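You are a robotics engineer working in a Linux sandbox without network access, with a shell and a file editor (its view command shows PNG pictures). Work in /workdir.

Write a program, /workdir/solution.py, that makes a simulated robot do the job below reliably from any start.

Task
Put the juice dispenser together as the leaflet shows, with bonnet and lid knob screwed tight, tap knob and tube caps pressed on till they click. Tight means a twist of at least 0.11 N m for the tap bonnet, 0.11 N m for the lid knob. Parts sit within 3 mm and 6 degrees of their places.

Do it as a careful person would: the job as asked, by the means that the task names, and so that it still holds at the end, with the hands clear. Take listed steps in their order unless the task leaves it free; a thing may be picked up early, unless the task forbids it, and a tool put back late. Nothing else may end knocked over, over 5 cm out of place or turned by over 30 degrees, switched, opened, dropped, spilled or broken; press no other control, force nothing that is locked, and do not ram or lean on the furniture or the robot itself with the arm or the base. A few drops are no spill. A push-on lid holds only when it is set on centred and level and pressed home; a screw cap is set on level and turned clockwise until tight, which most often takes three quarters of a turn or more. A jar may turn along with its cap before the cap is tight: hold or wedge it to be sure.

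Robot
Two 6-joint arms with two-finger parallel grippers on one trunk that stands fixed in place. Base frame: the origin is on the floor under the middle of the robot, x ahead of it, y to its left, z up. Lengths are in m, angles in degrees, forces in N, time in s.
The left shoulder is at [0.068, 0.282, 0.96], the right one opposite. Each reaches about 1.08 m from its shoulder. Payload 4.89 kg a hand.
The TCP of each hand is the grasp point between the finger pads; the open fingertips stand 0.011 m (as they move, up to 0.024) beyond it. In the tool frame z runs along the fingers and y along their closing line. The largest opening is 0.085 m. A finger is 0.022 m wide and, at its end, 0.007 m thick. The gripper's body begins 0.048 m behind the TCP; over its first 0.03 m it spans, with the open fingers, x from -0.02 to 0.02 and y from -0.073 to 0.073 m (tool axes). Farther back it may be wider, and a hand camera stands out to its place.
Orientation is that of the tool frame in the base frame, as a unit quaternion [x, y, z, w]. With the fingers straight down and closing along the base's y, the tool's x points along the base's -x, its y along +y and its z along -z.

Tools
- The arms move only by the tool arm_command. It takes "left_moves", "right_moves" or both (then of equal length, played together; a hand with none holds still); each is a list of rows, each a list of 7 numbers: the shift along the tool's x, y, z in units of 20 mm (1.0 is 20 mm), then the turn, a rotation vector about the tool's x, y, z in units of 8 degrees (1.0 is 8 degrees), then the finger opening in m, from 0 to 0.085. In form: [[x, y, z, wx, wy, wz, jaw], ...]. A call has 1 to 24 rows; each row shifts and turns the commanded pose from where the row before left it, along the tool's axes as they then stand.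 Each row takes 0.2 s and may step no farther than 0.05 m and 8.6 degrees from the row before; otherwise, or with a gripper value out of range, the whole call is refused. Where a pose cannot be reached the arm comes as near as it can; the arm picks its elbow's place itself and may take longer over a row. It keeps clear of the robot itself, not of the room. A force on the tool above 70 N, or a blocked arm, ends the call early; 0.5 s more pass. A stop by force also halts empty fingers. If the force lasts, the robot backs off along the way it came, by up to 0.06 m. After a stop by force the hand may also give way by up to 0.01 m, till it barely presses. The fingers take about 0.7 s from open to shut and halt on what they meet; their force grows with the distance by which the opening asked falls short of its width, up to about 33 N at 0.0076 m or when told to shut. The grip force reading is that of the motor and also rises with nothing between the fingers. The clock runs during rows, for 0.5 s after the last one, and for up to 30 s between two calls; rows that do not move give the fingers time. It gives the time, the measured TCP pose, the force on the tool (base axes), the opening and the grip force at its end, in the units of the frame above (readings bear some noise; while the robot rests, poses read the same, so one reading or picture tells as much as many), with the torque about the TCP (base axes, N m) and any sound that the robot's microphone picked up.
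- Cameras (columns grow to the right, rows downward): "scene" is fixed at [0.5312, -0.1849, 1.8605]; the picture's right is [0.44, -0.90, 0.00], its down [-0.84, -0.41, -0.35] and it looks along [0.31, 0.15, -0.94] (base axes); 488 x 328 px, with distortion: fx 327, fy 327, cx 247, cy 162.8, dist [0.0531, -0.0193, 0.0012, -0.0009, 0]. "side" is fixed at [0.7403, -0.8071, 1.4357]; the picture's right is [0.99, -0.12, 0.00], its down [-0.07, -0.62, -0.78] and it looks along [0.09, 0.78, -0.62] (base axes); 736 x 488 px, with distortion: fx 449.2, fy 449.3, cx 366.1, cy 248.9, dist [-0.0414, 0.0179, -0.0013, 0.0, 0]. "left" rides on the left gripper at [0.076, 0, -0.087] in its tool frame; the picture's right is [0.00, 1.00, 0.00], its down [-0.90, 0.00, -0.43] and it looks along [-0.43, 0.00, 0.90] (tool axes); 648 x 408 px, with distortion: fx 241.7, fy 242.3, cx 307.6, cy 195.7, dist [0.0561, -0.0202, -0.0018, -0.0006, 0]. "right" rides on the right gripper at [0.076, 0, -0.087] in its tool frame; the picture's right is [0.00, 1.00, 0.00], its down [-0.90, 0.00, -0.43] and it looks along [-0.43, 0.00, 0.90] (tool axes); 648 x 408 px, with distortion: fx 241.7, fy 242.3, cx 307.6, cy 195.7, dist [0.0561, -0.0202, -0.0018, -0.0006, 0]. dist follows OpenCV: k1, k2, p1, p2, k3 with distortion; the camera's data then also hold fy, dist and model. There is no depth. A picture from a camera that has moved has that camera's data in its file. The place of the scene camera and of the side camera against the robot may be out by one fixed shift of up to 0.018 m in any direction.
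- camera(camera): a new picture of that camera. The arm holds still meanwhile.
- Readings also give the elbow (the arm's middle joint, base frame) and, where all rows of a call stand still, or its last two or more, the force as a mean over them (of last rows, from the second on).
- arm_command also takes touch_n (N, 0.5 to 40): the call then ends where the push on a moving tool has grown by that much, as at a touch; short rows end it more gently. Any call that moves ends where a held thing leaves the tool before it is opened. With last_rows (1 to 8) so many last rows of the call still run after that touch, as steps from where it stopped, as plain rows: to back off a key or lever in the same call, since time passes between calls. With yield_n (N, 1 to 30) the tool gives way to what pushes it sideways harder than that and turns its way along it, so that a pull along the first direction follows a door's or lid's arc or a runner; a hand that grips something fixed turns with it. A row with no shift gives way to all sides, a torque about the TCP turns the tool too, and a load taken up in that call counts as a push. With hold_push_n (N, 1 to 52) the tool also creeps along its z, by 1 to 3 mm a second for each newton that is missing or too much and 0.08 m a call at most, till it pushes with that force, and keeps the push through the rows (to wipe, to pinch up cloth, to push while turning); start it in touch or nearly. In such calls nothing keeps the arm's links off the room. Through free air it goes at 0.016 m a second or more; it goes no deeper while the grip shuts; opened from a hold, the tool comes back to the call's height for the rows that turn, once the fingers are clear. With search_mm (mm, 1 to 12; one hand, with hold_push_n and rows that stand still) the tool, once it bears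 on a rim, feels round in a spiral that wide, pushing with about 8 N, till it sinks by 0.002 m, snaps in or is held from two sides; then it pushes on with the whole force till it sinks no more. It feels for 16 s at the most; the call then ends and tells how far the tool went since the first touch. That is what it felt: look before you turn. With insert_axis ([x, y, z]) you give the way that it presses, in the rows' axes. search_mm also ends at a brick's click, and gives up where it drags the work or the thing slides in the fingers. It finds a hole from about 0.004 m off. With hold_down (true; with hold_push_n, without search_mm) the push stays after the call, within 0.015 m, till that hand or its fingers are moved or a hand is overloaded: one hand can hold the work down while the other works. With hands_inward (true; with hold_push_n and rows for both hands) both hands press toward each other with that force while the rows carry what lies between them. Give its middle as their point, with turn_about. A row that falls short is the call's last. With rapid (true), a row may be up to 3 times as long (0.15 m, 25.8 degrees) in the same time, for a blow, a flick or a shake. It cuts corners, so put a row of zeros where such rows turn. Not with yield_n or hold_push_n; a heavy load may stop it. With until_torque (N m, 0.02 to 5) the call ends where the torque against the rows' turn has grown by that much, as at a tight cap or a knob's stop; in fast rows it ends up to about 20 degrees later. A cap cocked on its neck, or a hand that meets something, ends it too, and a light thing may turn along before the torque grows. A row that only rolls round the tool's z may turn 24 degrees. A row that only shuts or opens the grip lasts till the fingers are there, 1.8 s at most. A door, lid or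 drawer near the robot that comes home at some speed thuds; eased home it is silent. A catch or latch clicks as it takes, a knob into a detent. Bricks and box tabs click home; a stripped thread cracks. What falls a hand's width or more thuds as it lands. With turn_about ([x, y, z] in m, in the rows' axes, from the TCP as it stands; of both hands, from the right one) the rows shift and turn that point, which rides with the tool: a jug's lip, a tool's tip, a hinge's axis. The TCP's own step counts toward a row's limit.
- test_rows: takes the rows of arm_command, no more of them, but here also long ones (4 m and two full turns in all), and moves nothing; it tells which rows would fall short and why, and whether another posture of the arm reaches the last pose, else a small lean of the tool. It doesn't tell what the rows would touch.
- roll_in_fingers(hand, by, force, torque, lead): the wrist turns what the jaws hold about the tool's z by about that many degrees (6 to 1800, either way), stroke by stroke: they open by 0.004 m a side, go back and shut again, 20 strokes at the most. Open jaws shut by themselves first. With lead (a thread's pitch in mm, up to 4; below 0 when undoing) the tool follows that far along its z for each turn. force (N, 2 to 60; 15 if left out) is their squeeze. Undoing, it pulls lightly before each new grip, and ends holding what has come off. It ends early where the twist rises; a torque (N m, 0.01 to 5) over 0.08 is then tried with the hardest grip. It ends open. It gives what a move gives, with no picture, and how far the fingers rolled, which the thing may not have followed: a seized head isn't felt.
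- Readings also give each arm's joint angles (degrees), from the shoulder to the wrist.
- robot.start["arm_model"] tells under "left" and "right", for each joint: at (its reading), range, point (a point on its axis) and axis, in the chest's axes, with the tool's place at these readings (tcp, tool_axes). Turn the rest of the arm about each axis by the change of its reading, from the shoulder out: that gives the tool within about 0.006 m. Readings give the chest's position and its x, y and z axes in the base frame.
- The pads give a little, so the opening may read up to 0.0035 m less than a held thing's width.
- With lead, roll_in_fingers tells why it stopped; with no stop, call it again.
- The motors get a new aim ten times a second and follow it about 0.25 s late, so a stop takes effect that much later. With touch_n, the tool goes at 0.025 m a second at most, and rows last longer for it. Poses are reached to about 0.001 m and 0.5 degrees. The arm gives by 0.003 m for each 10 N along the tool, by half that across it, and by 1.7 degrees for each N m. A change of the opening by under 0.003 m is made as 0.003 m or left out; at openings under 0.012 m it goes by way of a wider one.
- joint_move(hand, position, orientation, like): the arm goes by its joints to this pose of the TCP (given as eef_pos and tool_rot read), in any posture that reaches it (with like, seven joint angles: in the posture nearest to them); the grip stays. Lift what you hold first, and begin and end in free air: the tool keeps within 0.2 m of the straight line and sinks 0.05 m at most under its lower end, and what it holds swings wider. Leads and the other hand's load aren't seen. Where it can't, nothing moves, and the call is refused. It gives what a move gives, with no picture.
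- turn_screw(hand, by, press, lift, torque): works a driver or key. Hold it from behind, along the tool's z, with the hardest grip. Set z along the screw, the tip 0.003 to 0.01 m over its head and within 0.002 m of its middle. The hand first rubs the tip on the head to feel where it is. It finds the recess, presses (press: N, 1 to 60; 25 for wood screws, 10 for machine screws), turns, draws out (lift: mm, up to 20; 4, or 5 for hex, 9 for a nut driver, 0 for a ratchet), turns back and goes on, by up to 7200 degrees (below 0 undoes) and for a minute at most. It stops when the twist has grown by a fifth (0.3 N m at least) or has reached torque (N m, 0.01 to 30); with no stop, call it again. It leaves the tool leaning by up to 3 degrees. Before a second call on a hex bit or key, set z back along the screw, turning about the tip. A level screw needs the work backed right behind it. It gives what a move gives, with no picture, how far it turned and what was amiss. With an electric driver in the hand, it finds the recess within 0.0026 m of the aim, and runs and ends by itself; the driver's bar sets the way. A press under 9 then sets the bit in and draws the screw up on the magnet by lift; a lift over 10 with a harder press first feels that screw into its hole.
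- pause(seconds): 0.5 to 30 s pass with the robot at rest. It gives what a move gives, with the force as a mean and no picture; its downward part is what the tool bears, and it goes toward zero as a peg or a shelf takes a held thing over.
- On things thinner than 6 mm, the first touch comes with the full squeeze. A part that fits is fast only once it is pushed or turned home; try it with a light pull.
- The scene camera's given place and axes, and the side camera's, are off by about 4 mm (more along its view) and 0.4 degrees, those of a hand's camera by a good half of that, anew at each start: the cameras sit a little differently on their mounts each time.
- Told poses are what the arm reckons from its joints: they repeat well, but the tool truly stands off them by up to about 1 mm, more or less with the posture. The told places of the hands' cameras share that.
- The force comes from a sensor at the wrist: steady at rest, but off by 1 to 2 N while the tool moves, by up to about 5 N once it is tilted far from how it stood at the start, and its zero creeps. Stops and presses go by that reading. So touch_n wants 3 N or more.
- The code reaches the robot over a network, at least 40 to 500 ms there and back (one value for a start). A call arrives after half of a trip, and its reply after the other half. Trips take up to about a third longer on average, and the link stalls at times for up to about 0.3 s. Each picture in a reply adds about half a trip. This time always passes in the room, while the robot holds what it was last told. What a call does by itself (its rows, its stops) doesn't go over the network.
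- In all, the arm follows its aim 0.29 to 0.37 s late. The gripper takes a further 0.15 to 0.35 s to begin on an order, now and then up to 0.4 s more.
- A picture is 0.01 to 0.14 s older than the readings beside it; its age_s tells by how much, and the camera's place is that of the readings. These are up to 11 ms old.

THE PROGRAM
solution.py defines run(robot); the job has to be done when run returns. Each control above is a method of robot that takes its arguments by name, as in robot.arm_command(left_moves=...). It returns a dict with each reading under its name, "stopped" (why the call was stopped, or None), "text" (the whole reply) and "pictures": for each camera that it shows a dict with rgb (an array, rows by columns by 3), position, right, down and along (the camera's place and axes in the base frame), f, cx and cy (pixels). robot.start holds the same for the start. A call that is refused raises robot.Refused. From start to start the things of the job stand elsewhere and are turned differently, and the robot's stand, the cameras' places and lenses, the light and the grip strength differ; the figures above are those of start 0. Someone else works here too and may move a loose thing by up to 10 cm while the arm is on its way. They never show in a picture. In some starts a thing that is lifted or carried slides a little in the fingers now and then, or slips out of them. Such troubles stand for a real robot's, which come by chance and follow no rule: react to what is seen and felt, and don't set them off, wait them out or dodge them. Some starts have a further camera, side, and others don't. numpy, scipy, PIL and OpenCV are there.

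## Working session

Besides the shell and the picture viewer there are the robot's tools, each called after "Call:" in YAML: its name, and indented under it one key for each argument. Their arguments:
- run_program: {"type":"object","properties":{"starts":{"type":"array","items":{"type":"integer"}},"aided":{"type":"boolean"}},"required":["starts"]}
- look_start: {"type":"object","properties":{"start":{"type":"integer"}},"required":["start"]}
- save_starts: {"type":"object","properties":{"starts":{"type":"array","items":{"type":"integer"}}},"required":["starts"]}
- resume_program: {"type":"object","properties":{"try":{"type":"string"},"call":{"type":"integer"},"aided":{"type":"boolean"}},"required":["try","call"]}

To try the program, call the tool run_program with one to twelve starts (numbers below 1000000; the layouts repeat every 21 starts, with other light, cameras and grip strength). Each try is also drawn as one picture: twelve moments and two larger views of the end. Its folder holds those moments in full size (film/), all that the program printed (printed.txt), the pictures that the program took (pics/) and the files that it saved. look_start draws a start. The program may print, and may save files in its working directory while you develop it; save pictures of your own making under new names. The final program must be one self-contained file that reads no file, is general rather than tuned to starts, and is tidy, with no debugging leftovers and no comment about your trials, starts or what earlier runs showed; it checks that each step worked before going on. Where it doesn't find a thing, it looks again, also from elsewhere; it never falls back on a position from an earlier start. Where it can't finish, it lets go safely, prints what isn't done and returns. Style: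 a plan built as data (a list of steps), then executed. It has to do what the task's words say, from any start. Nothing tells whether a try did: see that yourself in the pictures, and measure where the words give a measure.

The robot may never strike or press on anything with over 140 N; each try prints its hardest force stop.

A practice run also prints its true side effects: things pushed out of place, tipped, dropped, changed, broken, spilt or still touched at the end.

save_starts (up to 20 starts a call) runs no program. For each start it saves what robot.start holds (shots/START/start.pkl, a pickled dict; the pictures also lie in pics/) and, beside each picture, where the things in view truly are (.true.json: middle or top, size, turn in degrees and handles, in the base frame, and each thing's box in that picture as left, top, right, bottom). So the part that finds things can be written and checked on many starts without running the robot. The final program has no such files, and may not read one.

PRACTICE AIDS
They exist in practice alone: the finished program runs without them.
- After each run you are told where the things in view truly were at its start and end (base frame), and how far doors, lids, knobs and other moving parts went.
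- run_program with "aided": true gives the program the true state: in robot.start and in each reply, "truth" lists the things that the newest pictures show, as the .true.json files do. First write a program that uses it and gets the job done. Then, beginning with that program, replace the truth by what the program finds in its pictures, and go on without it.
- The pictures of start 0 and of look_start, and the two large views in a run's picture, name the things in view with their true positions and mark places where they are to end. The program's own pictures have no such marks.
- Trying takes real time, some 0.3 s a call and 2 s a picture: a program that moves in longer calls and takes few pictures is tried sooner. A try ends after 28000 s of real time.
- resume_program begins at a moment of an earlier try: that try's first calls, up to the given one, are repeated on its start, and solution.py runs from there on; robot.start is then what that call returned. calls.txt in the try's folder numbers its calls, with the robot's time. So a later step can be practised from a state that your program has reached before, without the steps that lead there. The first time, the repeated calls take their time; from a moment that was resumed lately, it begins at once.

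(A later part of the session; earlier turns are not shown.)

```bash
cd /workdir; cat src/a_*.py src/b_*.py
```

```text
"""Assembles the juice dispenser as its leaflet shows.

Lengths are in metres and angles in degrees; the shapes of the parts alone are given in millimetres.
"""
import re
from contextlib import contextmanager
from copy import copy
from dataclasses import dataclass, replace
from functools import cache, cached_property
from itertools import compress, islice, product

import cv2
import numpy as np
from scipy.ndimage import maximum_filter1d
from scipy.spatial.transform import Rotation

MM = 0.001
UP = np.array([0.0, 0.0, 1.0])
TABLE_Z = 0.74
TABLE_HALF = np.array([0.35, 0.665])


class Trouble(Exception):
    """A step did not go as it should."""


# ---------------------------------------------------------------- poses

def rot(vector):
    """Rotation matrix of a rotation vector in degrees."""
    return Rotation.from_rotvec(np.array(vector, float), degrees=True).as_matrix()


def rotvec(matrix):
    return Rotation.from_matrix(matrix).as_rotvec(degrees=True)


def wrap(angle, period=360.0):
    return (angle + period / 2) % period - period / 2


def bearing(vector):
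    return float(np.degrees(np.arctan2(vector[1], vector[0])))


def heading(angle):
    return np.array([np.cos(np.radians(angle)), np.sin(np.radians(angle)), 0.0])


def norm(vector, axis=-1):
    return np.linalg.norm(vector, axis=axis)


class Pose:
    """A rigid transform; `@` chains it with another or applies it to points."""

    def __init__(self, p=(0.0, 0.0, 0.0), R=None):
        self.p = np.array(p, float)
        self.R = np.eye(3) if R is None else R

    def __matmul__(self, other):
        if isinstance(other, Pose):
            return Pose(self @ other.p, self.R @ other.R)
        return np.asarray(other, float) @ self.R.T + self.p

    def inv(self):
        return Pose(-self.p @ self.R, self.R.T)

    def shifted(self, shift):
        return Pose(self.p + shift, self.R)

    def raised(self, height):
        return self.shifted(height * UP)

    def turned(self, angle, centre=None):
        """Turned about the vertical through `centre`."""
        centre = self.p if centre is None else centre
        turn = rot(angle * UP)
        return Pose(centre + turn @ (self.p - centre), turn @ self.R)

    @property
    def yaw(self):
        return bearing((self.R[0, 0] + self.R[1, 1], self.R[1, 0] - self.R[0, 1]))

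    @property
    def tilt(self):
        return float(np.degrees(np.arccos(np.clip(self.R[2, 2], -1, 1))))


def upright(x, y, z, yaw=0.0):
    return Pose((x, y, z), rot(yaw * UP))


DOWN = np.diag([-1.0, 1.0, -1.0])


def tool_rot(yaw, lean=0.0):
    """Fingers down, the camera looking toward `yaw`, the fingers leaning that way by `lean`."""
    return rot(yaw * UP) @ rot((0, -lean, 0)) @ DOWN


def tool_yaw(pose):
    return Pose(R=pose.R @ DOWN).yaw


def between(a, b, step, turn, long_way=False):
    """Poses from a (left out) to b. The turn about the vertical is kept apart, so a load stays level."""
    yaw_a, yaw_b = tool_yaw(a), tool_yaw(b)
    spin = wrap(yaw_b - yaw_a)
    if long_way:
        spin -= 360 * np.sign(spin)
    lean_a, lean_b = rot(-yaw_a * UP) @ a.R, rot(-yaw_b * UP) @ b.R
    swing = rotvec(lean_b @ lean_a.T)
    count = int(max(1, np.ceil(norm(b.p - a.p) / step), np.ceil(np.hypot(spin, norm(swing)) / turn)))
    t = np.arange(1, count + 1)[:, None] / count
    turns = rot((yaw_a + t * spin) * UP) @ rot(t * swing) @ lean_a
    return [Pose(p, R) for p, R in zip(a.p + t * (b.p - a.p), turns)]


# ---------------------------------------------------------------- the arms' build

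UPPER_ARM, FOREARM, WRIST_LINK, WRIST_OFFSET, TOOL_LENGTH = 0.425, 0.392, 0.1, 0.134, 0.242
OPEN = 0.085
STILL = (0, 0, 0, 0, 0, 0)


def arm_base(side):
    return np.array([0.06, 0.42 * side, 0.96])


def posture(side, poses):
    """Inverse kinematics with the elbow up.

    Gives for each pose the reach to spare, the last two joint angles and balls (x, y, z, radius) round the links.
    """
    p, R = np.array([q.p for q in poses]), np.array([q.R for q in poses])
    base, z = arm_base(side), R[:, :, 2]
    wrist = p - TOOL_LENGTH * z - base
    radius = np.maximum(norm(wrist[:, :2]), 0.2)
    phi = np.arctan2(wrist[:, 1], wrist[:, 0]) + side * np.arcsin(WRIST_OFFSET / radius)
    out = np.c_[np.cos(phi), np.sin(phi), 0 * phi]
    across = np.cross(UP, out)
    link = np.cross(z, across)
    bend = np.degrees(np.arctan2(norm(link), -side * (z * across).sum(1)))
    link /= np.maximum(norm(link), 1e-6)[:, None]
    roll = np.degrees(np.arctan2((np.cross(link, R[:, :, 0]) * z).sum(1), -(link * R[:, :, 0]).sum(1)))
    inner = wrist - WRIST_LINK * link
    ahead, above = (inner * out).sum(1), inner[:, 2]
    span = np.hypot(ahead, above)
    cosine = (UPPER_ARM ** 2 + span ** 2 - FOREARM ** 2) / (2 * UPPER_ARM * span)
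    lift = np.arctan2(above, ahead) + np.arccos(np.clip(cosine, -1, 1))
    elbow = UPPER_ARM * (np.cos(lift)[:, None] * out + np.sin(lift)[:, None] * UP)
    fore = inner + side * 0.127 * across
    chain = [(wrist, 0.055), ((wrist + inner) / 2, 0.048), (inner, 0.055), (inner - 0.02 * link, 0.055),
             ((inner + fore) / 2, 0.048), (fore + side * 0.01 * across, 0.058), (elbow, 0.075),
             (elbow - side * 0.13 * across, 0.075)]
    chain += [(fore + t * (elbow - fore), 0.047) for t in np.linspace(0.15, 0.85, 6)]
    balls = np.stack([np.c_[base + at, np.full(len(p), r)] for at, r in chain], 1)
    return UPPER_ARM + FOREARM - span, bend, roll, balls


def tip_reach(opening):
    """How far the fingertips stand beyond the TCP."""
    return np.sqrt(0.0575 ** 2 - (opening / 2 - 0.0057) ** 2) - 0.033


def hand_balls(opening):
    """Balls (x, y, z, radius) round the hand and its camera, in the tool frame."""
    w, tip = opening / 2 / MM, tip_reach(opening) / MM
    quarter = [(7.5, w + 3.5, tip - 4, 4), (7.5, w + 3.5, tip - 15, 4), (7.5, w + 3.5, tip - 28, 4),
               (2, w + 9, tip - 18, 6), (2, w + 10, tip - 33, 8), (8, w + 25.5, tip - 51, 7.5),
               (12, w + 7.5, tip - 44.5, 8), (8, (w + 85) / 2, (tip - 120) / 2, 8),
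               (7, 60, -70, 9), (7, 60, -85, 9), (6, 40, -80, 14), (10, 18, -88, 20)]
    balls = [(a * x, b * y, z, r) for x, y, z, r in quarter for a in (-1, 1) for b in (-1, 1)]
    balls += [(0, 0, -118, 41), (0, 0, -150, 43), (0, 0, -190, 45), (81, 0, -98, 32), (52, 0, -120, 22)]
    return np.array(balls, float) * MM


# ---------------------------------------------------------------- the parts' shapes

@dataclass
class Solid:
    """An upright cylinder, cone or box in a part's frame (mm): hollow if it has a wall, open below if a mouth."""
    z0: float
    z1: float
    r: float = 0.0
    half: tuple = (0.0, 0.0)
    at: tuple = (0.0, 0.0)
    wall: float = 0.0
    taper: float = 0.0
    mouth: float = 0.0
    edges: str = "top foot side"
    opaque: bool = True

    def radius(self, z):
        return self.r - self.taper * np.clip((self.z1 - z) / (self.z1 - self.z0), 0, 1)

    def distance(self, points):
        """Signed distance of points in the part's frame (m)."""
        q = np.abs(points[..., :2] / MM - self.at) - self.half
        flat = norm(np.maximum(q, 0)) + np.minimum(q.max(-1), 0) - self.radius(points[..., 2] / MM)
        if self.wall:
            flat = np.maximum(flat, -flat - self.wall)
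        high = np.abs(points[..., 2] / MM - (self.z0 + self.z1) / 2) - (self.z1 - self.z0) / 2
        return (np.hypot(np.maximum(flat, 0), np.maximum(high, 0)) + np.minimum(np.maximum(flat, high), 0)) * MM

    def rim(self, z, inset=0.0):
        """Points with tangents along a level outline."""
        if self.r:
            count = int(np.clip(self.r * 1.2, 12, 72)) // 4 * 4
            a = (np.arange(count) + 0.5) * 2 * np.pi / count
            out = np.c_[np.cos(a), np.sin(a)]
            flat, tangent = (self.radius(z) - inset) * out, out[:, ::-1] * (-1, 1)
        else:
            corners = np.array([(1, 1), (-1, 1), (-1, -1), (1, -1)]) * np.subtract(self.half, inset)
            sides = [(a, b, int(np.clip(length / 3, 0, 20))) for a, b, length in
                     zip(corners, np.roll(corners, -1, 0), 2 * self.half)]
            flat = np.vstack([np.linspace(a, b, n + 2)[1:-1] for a, b, n in sides])
            tangent = np.vstack([np.tile((b - a) / norm(b - a), (n, 1)) for a, b, n in sides])
        return np.c_[flat + self.at, np.full(len(flat), z), tangent, np.zeros(len(flat))]

    def flanks(self, eye):
        """Points with tangents along the upright outlines that an eye (mm) sees."""
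        heights = np.linspace(self.z0, self.z1, 2 + int(np.clip((self.z1 - self.z0) / 4, 2, 10)))[1:-1]
        if not self.r:
            feet = np.array(list(product((-1, 1), repeat=2))) * self.half + self.at
            return np.array([[*foot, z, *UP] for foot in feet for z in heights])
        slope, to_eye = self.taper / (self.z1 - self.z0), eye[:2] - self.at
        cosine = (self.r + slope * (eye[2] - self.z1)) / max(norm(to_eye), 1e-6)
        ways = [heading(bearing(to_eye) + sign * np.degrees(np.arccos(np.clip(cosine, -1, 1)))) for sign in (-1, 1)]
        points = [[*(self.at + self.radius(z) * way[:2]), z, *(UP + slope * way)] for way in ways for z in heights]
        return np.array(points)[:len(points) if abs(cosine) < 1 else 0]

    def outline(self, eye):
        makers = {"top": lambda: self.rim(self.z1), "foot": lambda: self.rim(self.z0),
                  "bore": lambda: self.rim(self.z1, self.wall), "side": lambda: self.flanks(eye / MM)}
        mouth = self.rim(self.z0, self.r - self.mouth) if self.mouth else np.zeros((0, 6))
        return np.vstack([mouth] + [makers[edge]() for edge in self.edges.split()])


# Each frame lies in the middle of the part's foot (stand and tank: on the tank's axis), x toward the front.
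SHAPES = {
    "stand": [Solid(0.5, 11.5, half=(127.5, 84.3), at=(43.4, 0), edges="top foot"),
              Solid(11.5, 16.6, half=(31.4, 53.5), at=(130, 0), wall=2.5, edges="top bore"),
              Solid(11.5, 105, 57.8, edges="side"), Solid(105, 112, 81, edges=""),
              Solid(112, 126, 81, wall=5.4, edges="top bore")],
    "pan": [Solid(0, 19.8, half=(27.9, 49.9), wall=2.8, edges="top bore foot side"),
            Solid(0, 4, half=(27, 49), edges="")],
    "grate": [Solid(12, 15.7, half=(24.3, 46), edges="top foot"),
              Solid(15.7, 30.8, half=(10.8, 1.2), at=(0, 44.7), edges="top side"),
              Solid(15.7, 30.8, half=(10.8, 1.2), at=(0, -44.7), edges="top side"),
              Solid(0, 12, half=(24, 1.2), at=(0, 44.7), edges="foot"),
              Solid(0, 12, half=(24, 1.2), at=(0, -44.7), edges="foot")],
    "tank": [Solid(0.8, 134.8, 74.9, wall=3.7, edges="top bore foot", opaque=False),
             Solid(4, 25.7, 23.6, at=(0, -34), wall=3.3, edges="top bore"),
             Solid(4, 25.7, 19.6, at=(0, 36), wall=3.3, edges="top bore"),
             Solid(11.7, 45.7, 14.9, at=(125, 0), wall=4.5, edges="top bore foot side"),
             Solid(15, 30, half=(18, 7), at=(93, 0), edges="")],
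    "plunger": [Solid(0.5, 24, 10), Solid(24, 57.3, 2.9, edges="top side")],
    "bonnet": [Solid(0, 15.9, 20, wall=16.6, mouth=15.2, edges="top bore foot side")],
    "tap knob": [Solid(0, 10.5, 8.7, mouth=3.3, edges="foot side"), Solid(10.5, 17, 12.5, taper=3.8, edges="side"),
                 Solid(17, 23.8, 12.4, edges="top side"), Solid(23.8, 26, 9, edges="")],
    "ice tube": [Solid(0, 112, 19.9, wall=3.2, edges="top bore foot side")],
    "infuser": [Solid(0, 112, 15.9, wall=3.2, edges="top bore foot side")],
    "ice cap": [Solid(0, 14.4, 23.3, mouth=20.3)],
    "infuser cap": [Solid(0, 14.4, 19.3, mouth=16.3)],
    "lid": [Solid(8, 11.5, 76.6, edges="top"), Solid(0, 8, 70, edges=""), Solid(12, 25.7, 13.9),
            Solid(25.7, 37.8, 2.7, edges="top side")],
    "lid knob": [Solid(0, 16.6, 11, mouth=3.3, edges="foot side"), Solid(16.6, 26.8, 16.8)],
    "leaflet": [Solid(-3, 0, half=(150, 212), at=(150, 0), edges="top")],
}
# The other ways in which a part can lie on the table, as turns from upright.
ON_SIDE, ON_END, ON_HEAD = (0, 90, 0), (90, 0, 0), (0, 180, 0)
TUMBLES = {"pan": [ON_SIDE, ON_END, ON_HEAD], "plunger": [ON_SIDE], "lid": [], "stand": [], "tank": [],
           "tap knob": [(0, 78, 0), (0, 98, 0), ON_HEAD], "lid knob": [(0, 72, 0), (0, 96, 0), ON_HEAD]}


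def is_round(name):
    return all(solid.r and solid.at == (0, 0) for solid in SHAPES[name])


def turnable(name, pose):
    """Whether turning the part about the vertical makes any difference."""
    return not is_round(name) or 20 < pose.tilt < 160


@cache
def hull(name):
    """Points along all rims of a part."""
    rims = [solid.rim(z)[:, :3] for solid in SHAPES[name] for z in (solid.z0, solid.z1)]
    corners = [(*solid.at + np.multiply(solid.half, signs), z) for solid in SHAPES[name]
               for signs in product((-1, 1), repeat=2) for z in (solid.z0, solid.z1)]
    return np.unique(np.vstack([rim[::1 + len(rim) // 20] for rim in rims] + corners), axis=0) * MM


def middle(name):
    """The point halfway up a part's axis."""
    return hull(name)[:, 2].max() / 2 * UP


def heights(name, pose):
    """Of the part's lowest and highest point."""
    z = (pose @ hull(name))[:, 2]
    return z.min(), z.max()


def resting(name, R):
    """The pose of a part, turned by R, that lies on the level of the origin with its middle above it."""
    pose = Pose(-R @ middle(name), R)
    return pose.raised(-heights(name, pose)[0]) if pose.tilt > 0.1 else Pose(R=R)


def rests(name):
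    return [resting(name, rot(turn)) for turn in [(0, 0, 0), *TUMBLES.get(name, [ON_SIDE, ON_HEAD])]]


def distance_to(name, pose, points):
    local = pose.inv() @ points
    return np.min([solid.distance(local) for solid in SHAPES[name]], 0)


@cache
def extent(name):
    """How far the part reaches from its frame's origin."""
    return max(np.hypot(norm(np.abs(solid.at) + solid.half) + solid.r, solid.z1) for solid in SHAPES[name]) * MM


@cache
def own_balls(name):
    """Balls round a part, in its own frame."""
    balls = [[*point / MM, 0] for point in hull(name)]
    for solid in SHAPES[name]:
        size = np.array([solid.half[0] + solid.r, solid.half[1] + solid.r, (solid.z1 - solid.z0) / 2])
        radius = np.clip(size.min(), 4, 12)
        inner = np.maximum(size - radius, 0)
        for z in np.linspace(-inner[2], inner[2], 1 + int(np.ceil(inner[2] / 12))):
            count = 1 + int(np.ceil(inner[:2].max() / 4))
            for a in np.linspace(0, 360, count, endpoint=False) if solid.r else ():
                balls.append([*(solid.at + inner[0] * heading(a)[:2]), z + solid.z0 + size[2], radius])
            for i, j in product((-1, 0, 1), repeat=2) if not solid.r else ():
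                balls.append([*(solid.at + inner[:2] * (i, j)), z + solid.z0 + size[2], radius])
    return np.unique(np.array(balls), axis=0) * MM


def balls_round(name, pose):
    return np.c_[pose @ own_balls(name)[:, :3], own_balls(name)[:, 3]]


def gap_between(name, pose, other, other_pose):
    balls = balls_round(name, pose)
    return (distance_to(other, other_pose, balls[:, :3]) - balls[:, 3]).min()
```

```bash
cd /workdir; cat src/c_vision.py src/c_wfind.py
```

```text
# ---------------------------------------------------------------- pictures

# Straight stretches of the open hand's outline as its camera sees them (tool frame, mm; mirrored in y).
HAND_OUTLINE = np.array([
    [(-10.2, 42.39, 6.05), (-9.45, 41.96, -25.44)], [(6.97, 42.31, 10.21), (-4.01, 41.66, 8.74)],
    [(10.33, 48.49, 8.54), (10.85, 43.19, 7.7)], [(8.5, 54.77, -10.58), (8.94, 54.5, -21.56)],
    [(9.71, 66.33, -35.83), (8.58, 61.38, -32.87)], [(13.7, 71.47, -46.45), (13.67, 71.95, -42.85)],
    [(18.02, 30.29, -48.12), (18.0, 24.22, -55.21)], [(11.77, 4.05, -49.98), (12.63, 10.2, -49.53)],
    [(11.51, 2.39, -50.64), (13.79, -2.22, -52.54)]])


def hand_shadow(opening):
    """The border of what the left half of the hand hides from its camera (tool frame)."""
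    w, tip = opening / 2 / MM, tip_reach(opening) / MM
    return np.array([(13, 72, -72), (11, w + 34, tip - 49), (10, w + 23, tip - 45), (9, w + 14, tip - 20),
                     (11.5, w + 8, tip - 8), (11.5, w + 8, tip), (11.5, w - 0.5, tip), (-11, w - 0.5, tip),
                     (-11, w - 1, tip - 38), (-12, max(w - 5, 0), tip - 47), (22, min(w, 18), -50), (22, 0, -50),
                     (0, 0, -85), (0, 72, -85)]) * MM


class View:
    """A picture with its camera. A hand's picture comes with the hand's pose and opening, and with
    the correction of the camera's told place on it."""

    def __init__(self, picture, tool=None, opening=OPEN, mount=Pose()):
        told = Pose(picture["position"], np.array([picture[k] for k in ("right", "down", "along")], float).T)
        self.pose, self.tool, self.opening = told @ mount, tool, opening
        self.focal = np.array([picture["f"], picture.get("fy", picture["f"])])
        self.centre = np.array([picture["cx"], picture["cy"]])
        self.dist = np.array(picture.get("dist", np.zeros(5)), float)
        self.rgb = cv2.GaussianBlur(np.asarray(picture["rgb"], np.float32)[:, :, :3], (0, 0), 0.6)
        self.clear = np.zeros(self.rgb.shape[:2], np.uint8)
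        self.clear[3:-3, 3:-3] = 1
        for sign in (-1, 1) if tool else ():
            cv2.fillPoly(self.clear, [self.project(tool @ (hand_shadow(opening) * (1, sign, 1))).astype(np.int32)], 0)

    @cached_property
    def grain(self):
        grain = edge_grain(self.rgb, 0.05)
        return cv2.GaussianBlur(grain, (0, 0), 0.6) - 0.7 * cv2.GaussianBlur(grain, (0, 0), 2.5)

    @cached_property
    def level(self):
        return np.log(np.median(self.rgb[::4, ::4], (0, 1)) + 10).mean()

    def from_hand(self):
        """The same view in the hand's frame."""
        view = copy(self)
        view.pose, view.tool = self.tool.inv() @ self.pose, Pose()
        return view

    def project(self, points):
        """Pixels of points in the base frame; far outside the picture for what is not before the lens."""
        local = (points - self.pose.p) @ self.pose.R
        depth = np.maximum(local[..., 2], 1e-3)
        x, y = local[..., 0] / depth, local[..., 1] / depth
        r2 = np.minimum(x * x + y * y, 3.0)
        k1, k2, p1, p2, k3 = self.dist
        radial = 1 + r2 * (k1 + r2 * (k2 + r2 * k3))
        xy = np.stack([x * radial + 2 * p1 * x * y + p2 * (r2 + 2 * x * x),
                       y * radial + p1 * (r2 + 2 * y * y) + 2 * p2 * x * y], -1)
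        return np.clip(xy * self.focal + self.centre, -2000, 2000)

    def sample(self, image, pixels, how=cv2.INTER_LINEAR):
        grid = pixels.astype(np.float32).reshape(-1, pixels.shape[-2], 2)
        return cv2.remap(image, grid, None, how).reshape(pixels.shape[:-1] + image.shape[2:])

    def sees(self, pixels):
        return self.sample(self.clear, pixels, cv2.INTER_NEAREST) > 0

    def trace(self, outline):
        """Pixels and unit normals of outline points (x, y, z and a tangent)."""
        pixels = self.project(outline[:, :3])
        along = self.project(outline[:, :3] + 1e-4 * outline[:, 3:]) - pixels
        return pixels, along[:, ::-1] * (-1, 1) / np.maximum(norm(along), 1e-9)[:, None]

    def edges(self, pixels, normals, spread):
        """For each pixel: how far along its normal the likeliest edge lies, and how clear that edge is (0 to 1)."""
        steps = np.arange(-3 * spread - 1, 3 * spread + 1.01, 0.25)
        across = pixels[:, None] + steps[:, None] * normals[:, None]
        along = normals[:, None, ::-1] * (-1, 1)
        colours = np.mean([self.sample(self.rgb, across + k * along, cv2.INTER_CUBIC) for k in (-1.2, 0, 1.2)], 0)
        slope = norm(colours[:, 4:] - colours[:, :-4]) / (colours.mean((1, 2)) + 25)[:, None]
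        before, here, after, steps = slope[:, :-2], slope[:, 1:-1], slope[:, 2:], steps[3:-3]
        merit = (here >= before) * (here > after) * np.sqrt(here) * np.exp(-0.5 * (steps / spread) ** 2)
        best = np.arange(len(pixels)), merit.argmax(1)
        before, here, after = before[best], here[best], after[best]
        offset = steps[best[1]] + np.clip(0.125 * (before - after) / np.minimum(before - 2 * here + after, -1e-9), -1, 1)
        return offset, (merit[best] > 0) * here ** 2 / (here ** 2 + 0.07 ** 2)


def edge_grain(rgb, faint):
    """For each pixel: the direction across its edge as (cos 2a, sin 2a), shorter where the edge is faint."""
    dx, dy = (cv2.Sobel(rgb, cv2.CV_32F, *order, scale=0.125) for order in ((1, 0), (0, 1)))
    xx, yy, xy = (dx * dx).sum(2), (dy * dy).sum(2), (dx * dy).sum(2)
    floor = (faint * (cv2.blur(rgb.mean(2), (7, 7)) + 25)) ** 2
    return np.stack([xx - yy, 2 * xy], -1) / (xx + yy + floor)[..., None]


def doubled(directions):
    x, y = directions[..., 0], directions[..., 1]
    return np.stack([x * x - y * y, 2 * x * y], -1)


def placed(pose, outline):
    return np.c_[pose @ outline[:, :3], outline[:, 3:] @ pose.R.T]


def whole_outline(name, pose, eye):
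    outline = np.vstack([solid.outline(pose.inv() @ eye) for solid in SHAPES[name]])
    return outline * (MM, MM, MM, 1, 1, 1)


def unhidden(points, eye, things):
    """Which points no thing ({name: pose}) hides from the eye."""
    way = (eye - points) / norm(eye - points)[:, None]
    steps = np.r_[1:30:1.5, 30:300:4] * MM
    rays = points[:, None] + way[:, None] * steps[steps < norm(eye - points).min(), None]
    clear = np.ones(len(points), bool)
    for name, pose in things.items():
        near = norm(rays - pose.p) < extent(name)
        if name != "leaflet" and near.any():
            local = pose.inv() @ rays[near]
            near[near] = np.min([solid.distance(local) for solid in SHAPES[name] if solid.opaque], 0) < -0.3 * MM
            clear &= ~near.any(1)
    return clear


def seen_outline(name, pose, view, others):
    """The points of a part's outline that the view shows, in the part's frame."""
    outline = whole_outline(name, pose, view.pose.p)
    points = pose @ outline[:, :3]
    shown = view.sees(view.project(points))
    if view.tool:
        shown |= (np.abs(view.tool.inv() @ points) < (0.03, view.opening / 2 - MM, 0.03)).all(1)
    if shown.any():
        shown[shown] = unhidden(points[shown], view.pose.p, {**others, name: pose})
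    return outline[shown]


def nudged(pose, change):
    return Pose(pose.p + change[:3] * MM, rot(change[3:]) @ pose.R)


def fit_outline(pose, sights, freedom, spreads=(2.0, 1.4, 1.0, 0.8, 0.7)):
    """Moves a pose till its outlines, as (view, outline) pairs, lie on edges in the pictures.

    `freedom` tells how far it may shift (mm) and turn about the base's axes. Gives the pose and
    how well the pictures bear it out (0 to 1).
    """
    change, support = np.zeros(6), []
    for spread in spreads:
        stiffness = np.diag(1 / (np.square(freedom) + 1e-8))
        pull, now, support = -stiffness @ change, nudged(pose, change), []
        for view, outline in sights:
            world = placed(now, outline)
            pixels, normals = view.trace(world)
            offset, clearness = view.edges(pixels, normals, spread)
            moved = view.project(world[:, :3] + 0.1 * MM * np.eye(3)[:, None]) - pixels
            shift = 10 * (moved * normals).sum(2).T
            slopes = np.c_[shift, np.radians(np.cross((world[:, :3] - now.p) / MM, shift))]
            weight = clearness / (1 + (offset / (0.6 * spread)) ** 2)
            stiffness += slopes.T @ (slopes * weight[:, None])
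            pull += slopes.T @ (weight * offset)
            support.append(clearness * np.exp(-0.5 * (offset / 0.9) ** 2))
        change += np.linalg.solve(stiffness, pull)
    return nudged(pose, change), float(np.concatenate(support).mean())


def shift_grid(reach, step):
    """Shifts out to `reach` (x, y, z), all in mm."""
    return np.array(list(product(*[np.arange(-(r // step), r // step + 1) * step for r in reach]))) * MM


def turn_grid(reach, counts):
    """Rotation vectors out to `reach` (x, y, z), with so many steps each way."""
    return np.unique(list(product(*[r * np.arange(-n, n + 1) / max(n, 1) for r, n in zip(reach, counts)])), axis=0)


def best_match(pose, sights, shifts, turns=((0, 0, 0),)):
    """Of these shifts and turns of a pose, the one whose outlines follow the pictures' edges best."""
    poses = [Pose(pose.p, rot(turn) @ pose.R) for turn in turns]
    scores = np.zeros((len(poses), len(shifts)))
    for (k, turned), (view, outline) in product(enumerate(poses), sights):
        world = placed(turned, outline)
        for some in np.array_split(world, 1 + len(world) * len(shifts) // 200000):
            grain = view.sample(view.grain, view.project(some[:, :3] + shifts[:, None]))
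            scores[k] += np.einsum("ijk,jk->i", grain, doubled(view.trace(some)[1]))
    k, j = np.unravel_index(scores.argmax(), scores.shape)
    return poses[k].shifted(shifts[j])


def refit(pose, sights, freedom, shifts, turns):
    """Fits a pose from where it is or, if that is clearly better, from the best of these shifts and turns."""
    near, far = (fit_outline(guess, sights, freedom, (1.4, 1.0, 0.8, 0.7))
                 for guess in (pose, best_match(pose, sights, shifts, turns)))
    return far if far[1] > near[1] + 0.05 else near


def camera_mount(pictures, tool):
    """How a hand's camera sits off its told place, judged by where the open hand shows in its pictures.

    `tool` is the hand's pose at the last of them.
    """
    view = View({**pictures[-1], "rgb": np.mean([picture["rgb"] for picture in pictures], 0)})
    stretches = np.vstack([HAND_OUTLINE, HAND_OUTLINE * (1, -1, 1)]) * MM
    outline = np.array([[*point, *(b - a) / norm(b - a)] for a, b in stretches for point in np.linspace(a, b, 8)])
    sights = [(view, placed(view.pose.inv() @ tool, outline))]
    pose = best_match(view.pose, sights, shift_grid((5, 5, 10), 0.7) @ view.pose.R.T)
    return fit_outline(pose, sights, (5, 5, 5, 0.35, 0.35, 0.35))[0].inv() @ view.pose


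def yellowness(view, points):
    """How yellow the view shows the points, and which of them it shows."""
    pixels = view.project(points)
    return np.log(view.sample(view.rgb, pixels) + 25) @ (0.5, 0.5, -1), view.sees(pixels)


def level_grid(half, cell):
    return np.stack(np.meshgrid(*[np.arange(-h, h, cell) for h in half], [0], indexing="ij"), -1)[:, :, 0]


def find_table(views):
    """The table top's pose: where, before the robot, its outline has wood inside and none outside."""
    cell, size = 0.01, 80
    grid = level_grid((0.25 + size * cell, 0.45 + size * cell), cell) + (0.9, 0, TABLE_Z)
    slope = np.zeros(grid.shape[:2] + (2,), np.float32)
    for view in views:
        yellow, seen = yellowness(view, grid)
        rise = np.stack(np.gradient(cv2.GaussianBlur(yellow, (0, 0), 1.0)), -1)
        slope += np.tanh(rise / 0.08) * cv2.erode(np.uint8(seen), np.ones((7, 7)))[..., None]
    found = []
    for yaw in range(-30, 31):
        stamp = np.zeros((2 * size + 1, 2 * size + 1, 2), np.float32)
        corners = TABLE_HALF * [(1, 1), (-1, 1), (-1, -1), (1, -1)] @ rot(yaw * UP)[:2, :2].T
        for a, b in zip(corners, np.roll(corners, -1, 0)):
            i, j = np.round(np.linspace(a, b, round(norm(b - a) / cell)) / cell).astype(int).T + size
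            np.add.at(stamp, (i, j), (b - a)[::-1] * (-1, 1) / norm(b - a))
        _, score, _, (j, i) = cv2.minMaxLoc(cv2.matchTemplate(slope, stamp, cv2.TM_CCORR))
        found.append((score, *grid[i + size, j + size], yaw))
    return upright(*max(found)[1:])


def find_leaflet(views, table):
    """The leaflet's pose: where no view shows wood on its board, while wood shows before and beside it."""
    cell, rest = 0.01, Pose((0, 0, 0.005), rot((0, -56, 0)))
    grid = table @ level_grid(TABLE_HALF, cell)
    across = np.linspace(-0.23, 0.23, 24)
    yaws = np.arange(-44, 45, 2)
    scores = np.zeros((len(yaws), *grid.shape[:2]))
    usual = [np.percentile(yellow[seen], 60) for yellow, seen in (yellowness(view, grid) for view in views)]
    for up in (-0.02, 0.02, 0.06, 0.12, 0.18, 0.24):
        row = rest @ np.c_[0 * across + up, across, 0 * across]
        yellow, seen = np.array([yellowness(view, grid + max(row[0, 2], 0) * UP) for view in views]).swapaxes(0, 1)
        wood = (seen * (yellow > np.reshape(usual, (-1, 1, 1)) - 0.2)).sum(0) / (seen.sum(0) + 0.1)
        weights = np.where(np.abs(across) > SHAPES["leaflet"][0].half[1] * MM, 1, -np.sign(up))
        for score, yaw in zip(scores, yaws):
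            stamp = np.zeros((61, 61))
            np.add.at(stamp, tuple(np.round(row @ rot(yaw * UP)[:2].T / cell).astype(int).T + 30), weights)
            score += cv2.filter2D(wood, -1, stamp, borderType=cv2.BORDER_CONSTANT)
    has_room = (np.abs(table.inv() @ grid)[..., :2] < TABLE_HALF - 0.14).all(-1)
    k, i, j = np.unravel_index(np.where(has_room, scores, -np.inf).argmax(), scores.shape)
    return upright(*grid[i, j], table.yaw + yaws[k]) @ rest


# ---------------------------------------------------------------- finding things

# For each part, the lowest and highest (red - green, blue - green, brightness) of its top, in logarithms.
TINTS = {
    "tap knob": ((0.5, -0.5, -0.8), (1.6, 0.1, 0.6)),
    "ice cap": ((-1.2, 0.2, -0.8), (-0.25, 0.9, 0.7)),
    "infuser cap": ((-1.1, -1.4, -0.8), (-0.3, -0.45, 0.6)),
    "lid knob": ((-0.15, -0.5, -2.5), (0.15, 0.15, -0.4)),
    "ice tube": ((-0.3, -0.9, -3.5), (0.5, 0.2, -1.1)),
    "infuser": ((-0.1, -0.45, -0.8), (0.15, 0.1, 0.4)),
    "pan": ((-0.12, -0.15, -0.6), (0.08, 0.15, 0.4)),
    "bonnet": ((-0.1, -0.27, -0.4), (0.1, 0.1, 1.2)),
    "plunger": ((-0.08, -0.2, 0.2), (0.1, 0.1, 1.2)),
    "lid": ((-0.2, -0.3, -0.7), (0.08, 0.1, 1.0)),
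}
CELL, BORDER = 0.002, 100


def tint_match(name, pose, views, others):
    """How well the part's colour suits it (0 to 1)."""
    if name not in TINTS or name == "ice tube" and pose.tilt > 30:
        return 1.0
    solid = max(SHAPES[name], key=lambda s: s.r + s.half[0])
    height = solid.z1 - (solid.z1 - solid.z0) * pose.tilt / 180
    spots = pose @ (solid.rim(height, 0.45 * (solid.r + solid.half[0]))[:, :3] * MM)
    tints = []
    for view in views:
        pixels = view.project(spots)
        shown = view.sees(pixels) & unhidden(spots, view.pose.p, others)
        if shown.mean() > 0.5:
            red, green, blue = np.log(np.median(view.sample(view.rgb, pixels)[shown], 0) + 10)
            tints.append((red - green, blue - green, (red + green + blue) / 3 - view.level))
    if not tints:
        return 0.5
    tint = np.median(tints, 0)
    leeway = (0.08, 0.12, 0.25 if pose.tilt < 3 else 0.6)
    return float(np.exp(-0.5 * norm((tint - np.clip(tint, *TINTS[name])) / leeway) ** 2))


def level_outline(name, pose):
    """What shows from straight above of a part's more or less level edges."""
    eye = 0.6 * UP
    outline = placed(pose, whole_outline(name, pose, eye))
    return outline[(np.abs(outline[:, 5]) < 0.6) & unhidden(outline[:, :3], eye, {name: pose})]


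def propped(name, rest, most):
    """A rest, and the same tilted by up to that angle as if propped on something."""
    half = np.abs((hull(name) - middle(name)) @ rest.R.T).max(0)
    about_y, about_x = (np.linspace(-most, most, 1 + 2 * round(np.radians(most) * h / 0.007)) for h in half[:2])
    about_y, about_x = about_y * (len(about_y) > 1), about_x * (len(about_x) > 1 and not is_round(name))
    turns = {(abs(x), abs(y) if rest.tilt % 180 < 1 else y, 0) for x in about_x for y in about_y}
    return [resting(name, rot(turn) @ rest.R) for turn in sorted(turns)]


def settled(name, pose):
    """The pose lying plainly on the table if it is near that. A round part's y axis is made level."""
    centre = pose @ middle(name)
    if is_round(name):
        R = rot(bearing(pose.R[:, 2]) * UP) @ rot((0, pose.tilt, 0))
        pose = Pose(centre - R @ middle(name), R)
    for rest, half_turn in product(rests(name), (0, 180)):
        turn = Pose(R=pose.R @ rot(half_turn * UP) @ rest.R.T)
        plain = upright(*centre[:2], TABLE_Z, turn.yaw) @ rest
        if turn.tilt < 12 and heights(name, pose)[1] < heights(name, plain)[1] + 0.006:
            return plain
    return pose


@dataclass
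class Find:
    """A pose of a part, how well the pictures bear it out (0 to 1), and how much speaks for it in all."""
    pose: Pose
    merit: float
    evidence: float


class Chart:
    """Edges that several views agree on, in level planes over a patch of the table.

    What the `known` things ({name: pose}) cover is left out.
    """

    def __init__(self, views, room, frame, half, known):
        self.views, self.room, self.frame, self.known = views, room, frame, known
        self.axes = [np.arange(-h, h, CELL) for h in half]
        self.shape = len(self.axes[1]), len(self.axes[0])
        self.planes = {}

    @cached_property
    def covers(self):
        """For each view and pixel: how high the tallest known thing is that shows there."""
        covers = [np.zeros(view.clear.shape, np.float32) for view in self.views]
        bodies = [pose @ (np.vstack([solid.rim(solid.z0), solid.rim(solid.z1)])[:, :3] * MM)
                  for name, pose in self.known.items() for solid in SHAPES[name] if solid.opaque]
        for body, (view, cover) in product(sorted(bodies, key=lambda b: b[:, 2].max()), zip(self.views, covers)):
            cv2.fillConvexPoly(cover, cv2.convexHull(view.project(body).astype(np.int32)), body[:, 2].max())
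        return [cv2.dilate(cover, np.ones((3, 3))) for cover in covers]

    def plane(self, level):
        if level not in self.planes:
            grid = self.frame @ np.stack(np.meshgrid(*self.axes, [level * 2 * CELL]), -1)[:, :, 0]
            total, weights = 0.0, 0.15
            for view, cover in zip(self.views, self.covers):
                pixels = view.project(grid)
                shown = view.sees(pixels) & (view.sample(cover, pixels, cv2.INTER_NEAREST) < grid[..., 2] + 0.006)
                steep = np.maximum((view.pose.p[2] - grid[..., 2]) / norm(grid - view.pose.p), 0) ** 3
                weight = (steep * cv2.erode(shown.astype(np.uint8), np.ones((3, 3))))[..., None]
                total, weights = total + weight * edge_grain(view.sample(view.rgb, pixels), 0.04), weights + weight
            self.planes[level] = [np.pad(np.float32(total / weights)[..., k], BORDER) for k in (0, 1)]
        return self.planes[level]

    def response(self, outline, corner=(0, 0), shape=None):
        """How well an outline (chart's axes) is borne out with its origin at each cell, or at those of a window."""
        height, width = shape or self.shape
        score = np.zeros((height, width), np.float32)
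        cells = np.round(outline[:, :3] / CELL / (1, 1, 2)).astype(int) + (corner[1] + BORDER, corner[0] + BORDER, 0)
        for (column, row, level), weights in zip(cells, -doubled(outline[:, 3:]) / len(outline)):
            for plane, weight in zip(self.plane(level), weights):
                cv2.scaleAdd(plane[row:row + height, column:column + width], weight, score, score)
        return score

    def peaks(self, outlines):
        """The cells over the table where one of the outlines fits, the best first: (cell, place, which outline)."""
        best, which = np.full(self.shape, -1.0, np.float32), np.zeros(self.shape, int)
        for k, outline in enumerate(outlines):
            score = self.response(outline)
            which[score > best] = k
            best = np.maximum(best, score)
        cells = np.argwhere(best == cv2.dilate(best, np.ones((9, 9))))
        for row, column in cells[np.argsort(-best[tuple(cells.T)])[:300]]:
            place = self.frame @ Pose((self.axes[0][column], self.axes[1][row], 0))
            if self.room.holds(place.p):
                yield (row, column), place, which[row, column]

    def candidates(self, name, ways):
        """Free poses of a part that lies in one of these ways, turned anyhow, the likeliest first."""
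        options = []
        for way in ways:
            outline = level_outline(name, way)
            circles = np.abs((outline[:, :2] * outline[:, 3:5]).sum(1)) < 1e-6
            if circles.mean() > 0.2 and way.tilt % 180 < 1:
                options.append((way, outline[circles]))
                continue
            for yaw in np.linspace(0, 360, int(norm(outline[:, :2]).max() / MM * 1.3), endpoint=False):
                turn = upright(0, 0, 0, yaw)
                options.append((turn @ way, placed(turn, outline[::1 + len(outline) // 60])))
        for cell, place, k in self.peaks([outline for _, outline in options]):
            pose = options[k][0]
            if name in ("stand", "tank"):
                pose = max((upright(0, 0, 0, yaw) for yaw in np.arange(0, 360, 1.5)),
                           key=lambda turn: self.response(placed(turn, outline[~circles]), cell, (1, 1)))
            if self.frame.p[2] > TABLE_Z or self.room.fits(name, place @ pose):
                yield place @ pose

    def nearest_views(self, pose):
        views = [view for view in self.views if view.sees(view.project(pose.p[None]))[0]]
        return sorted(views, key=lambda view: norm(view.pose.p - pose.p))[:4]

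    def judge(self, name, pose, rise=0.0, tilt=0.0):
        """Fits a pose to the views nearest to it, letting it rise (mm) and tilt by about that much."""
        views = self.nearest_views(pose)
        sights = self.room.sights(name, pose, views)
        if not sights:
            return Find(pose, 0.0, 0.0)
        pose, support = fit_outline(pose, sights, (4, 4, rise, tilt, tilt, 4 * turnable(name, pose)))
        shown = max(len(outline) / len(whole_outline(name, pose, view.pose.p)) for view, outline in sights)
        merit = support * min(1.0, 2.5 * shown) * (0.3 + 0.7 * tint_match(name, pose, views, self.room.without(name)))
        return Find(pose, merit, (merit - 0.3) * sum(len(outline) for _, outline in sights))

    def standing(self, name):
        """The best find of a part that stands upright on the table."""
        poses = list(islice(self.candidates(name, [Pose()]), 8))
        if name in self.room.hosts.values():
            last = self.room.things[name]
            sights = self.room.sights(name, last, self.nearest_views(last))
            poses.append(best_match(last, sights, shift_grid((110, 110, 0), 2.5)))
        return max((self.judge(name, pose) for pose in poses), key=lambda find: find.merit)

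    def lying(self, name, floors, tilt):
        """Finds of a part that lies anyhow on one of these floors, the best first."""
        finds = []
        for rest, floor in product(rests(name), floors):
            ways = [way.raised(floor) for way in propped(name, rest, tilt)]
            poses = (pose for pose in self.candidates(name, ways) if tint_match(name, pose, self.nearest_views(pose), {}) > 0.1)
            finds += [self.judge(name, pose, 2, 3) for pose in islice(poses, 4)]
        finds = [find for find in finds if heights(name, find.pose)[0] > TABLE_Z - 0.005]
        return sorted(finds, key=lambda find: -find.evidence)
```

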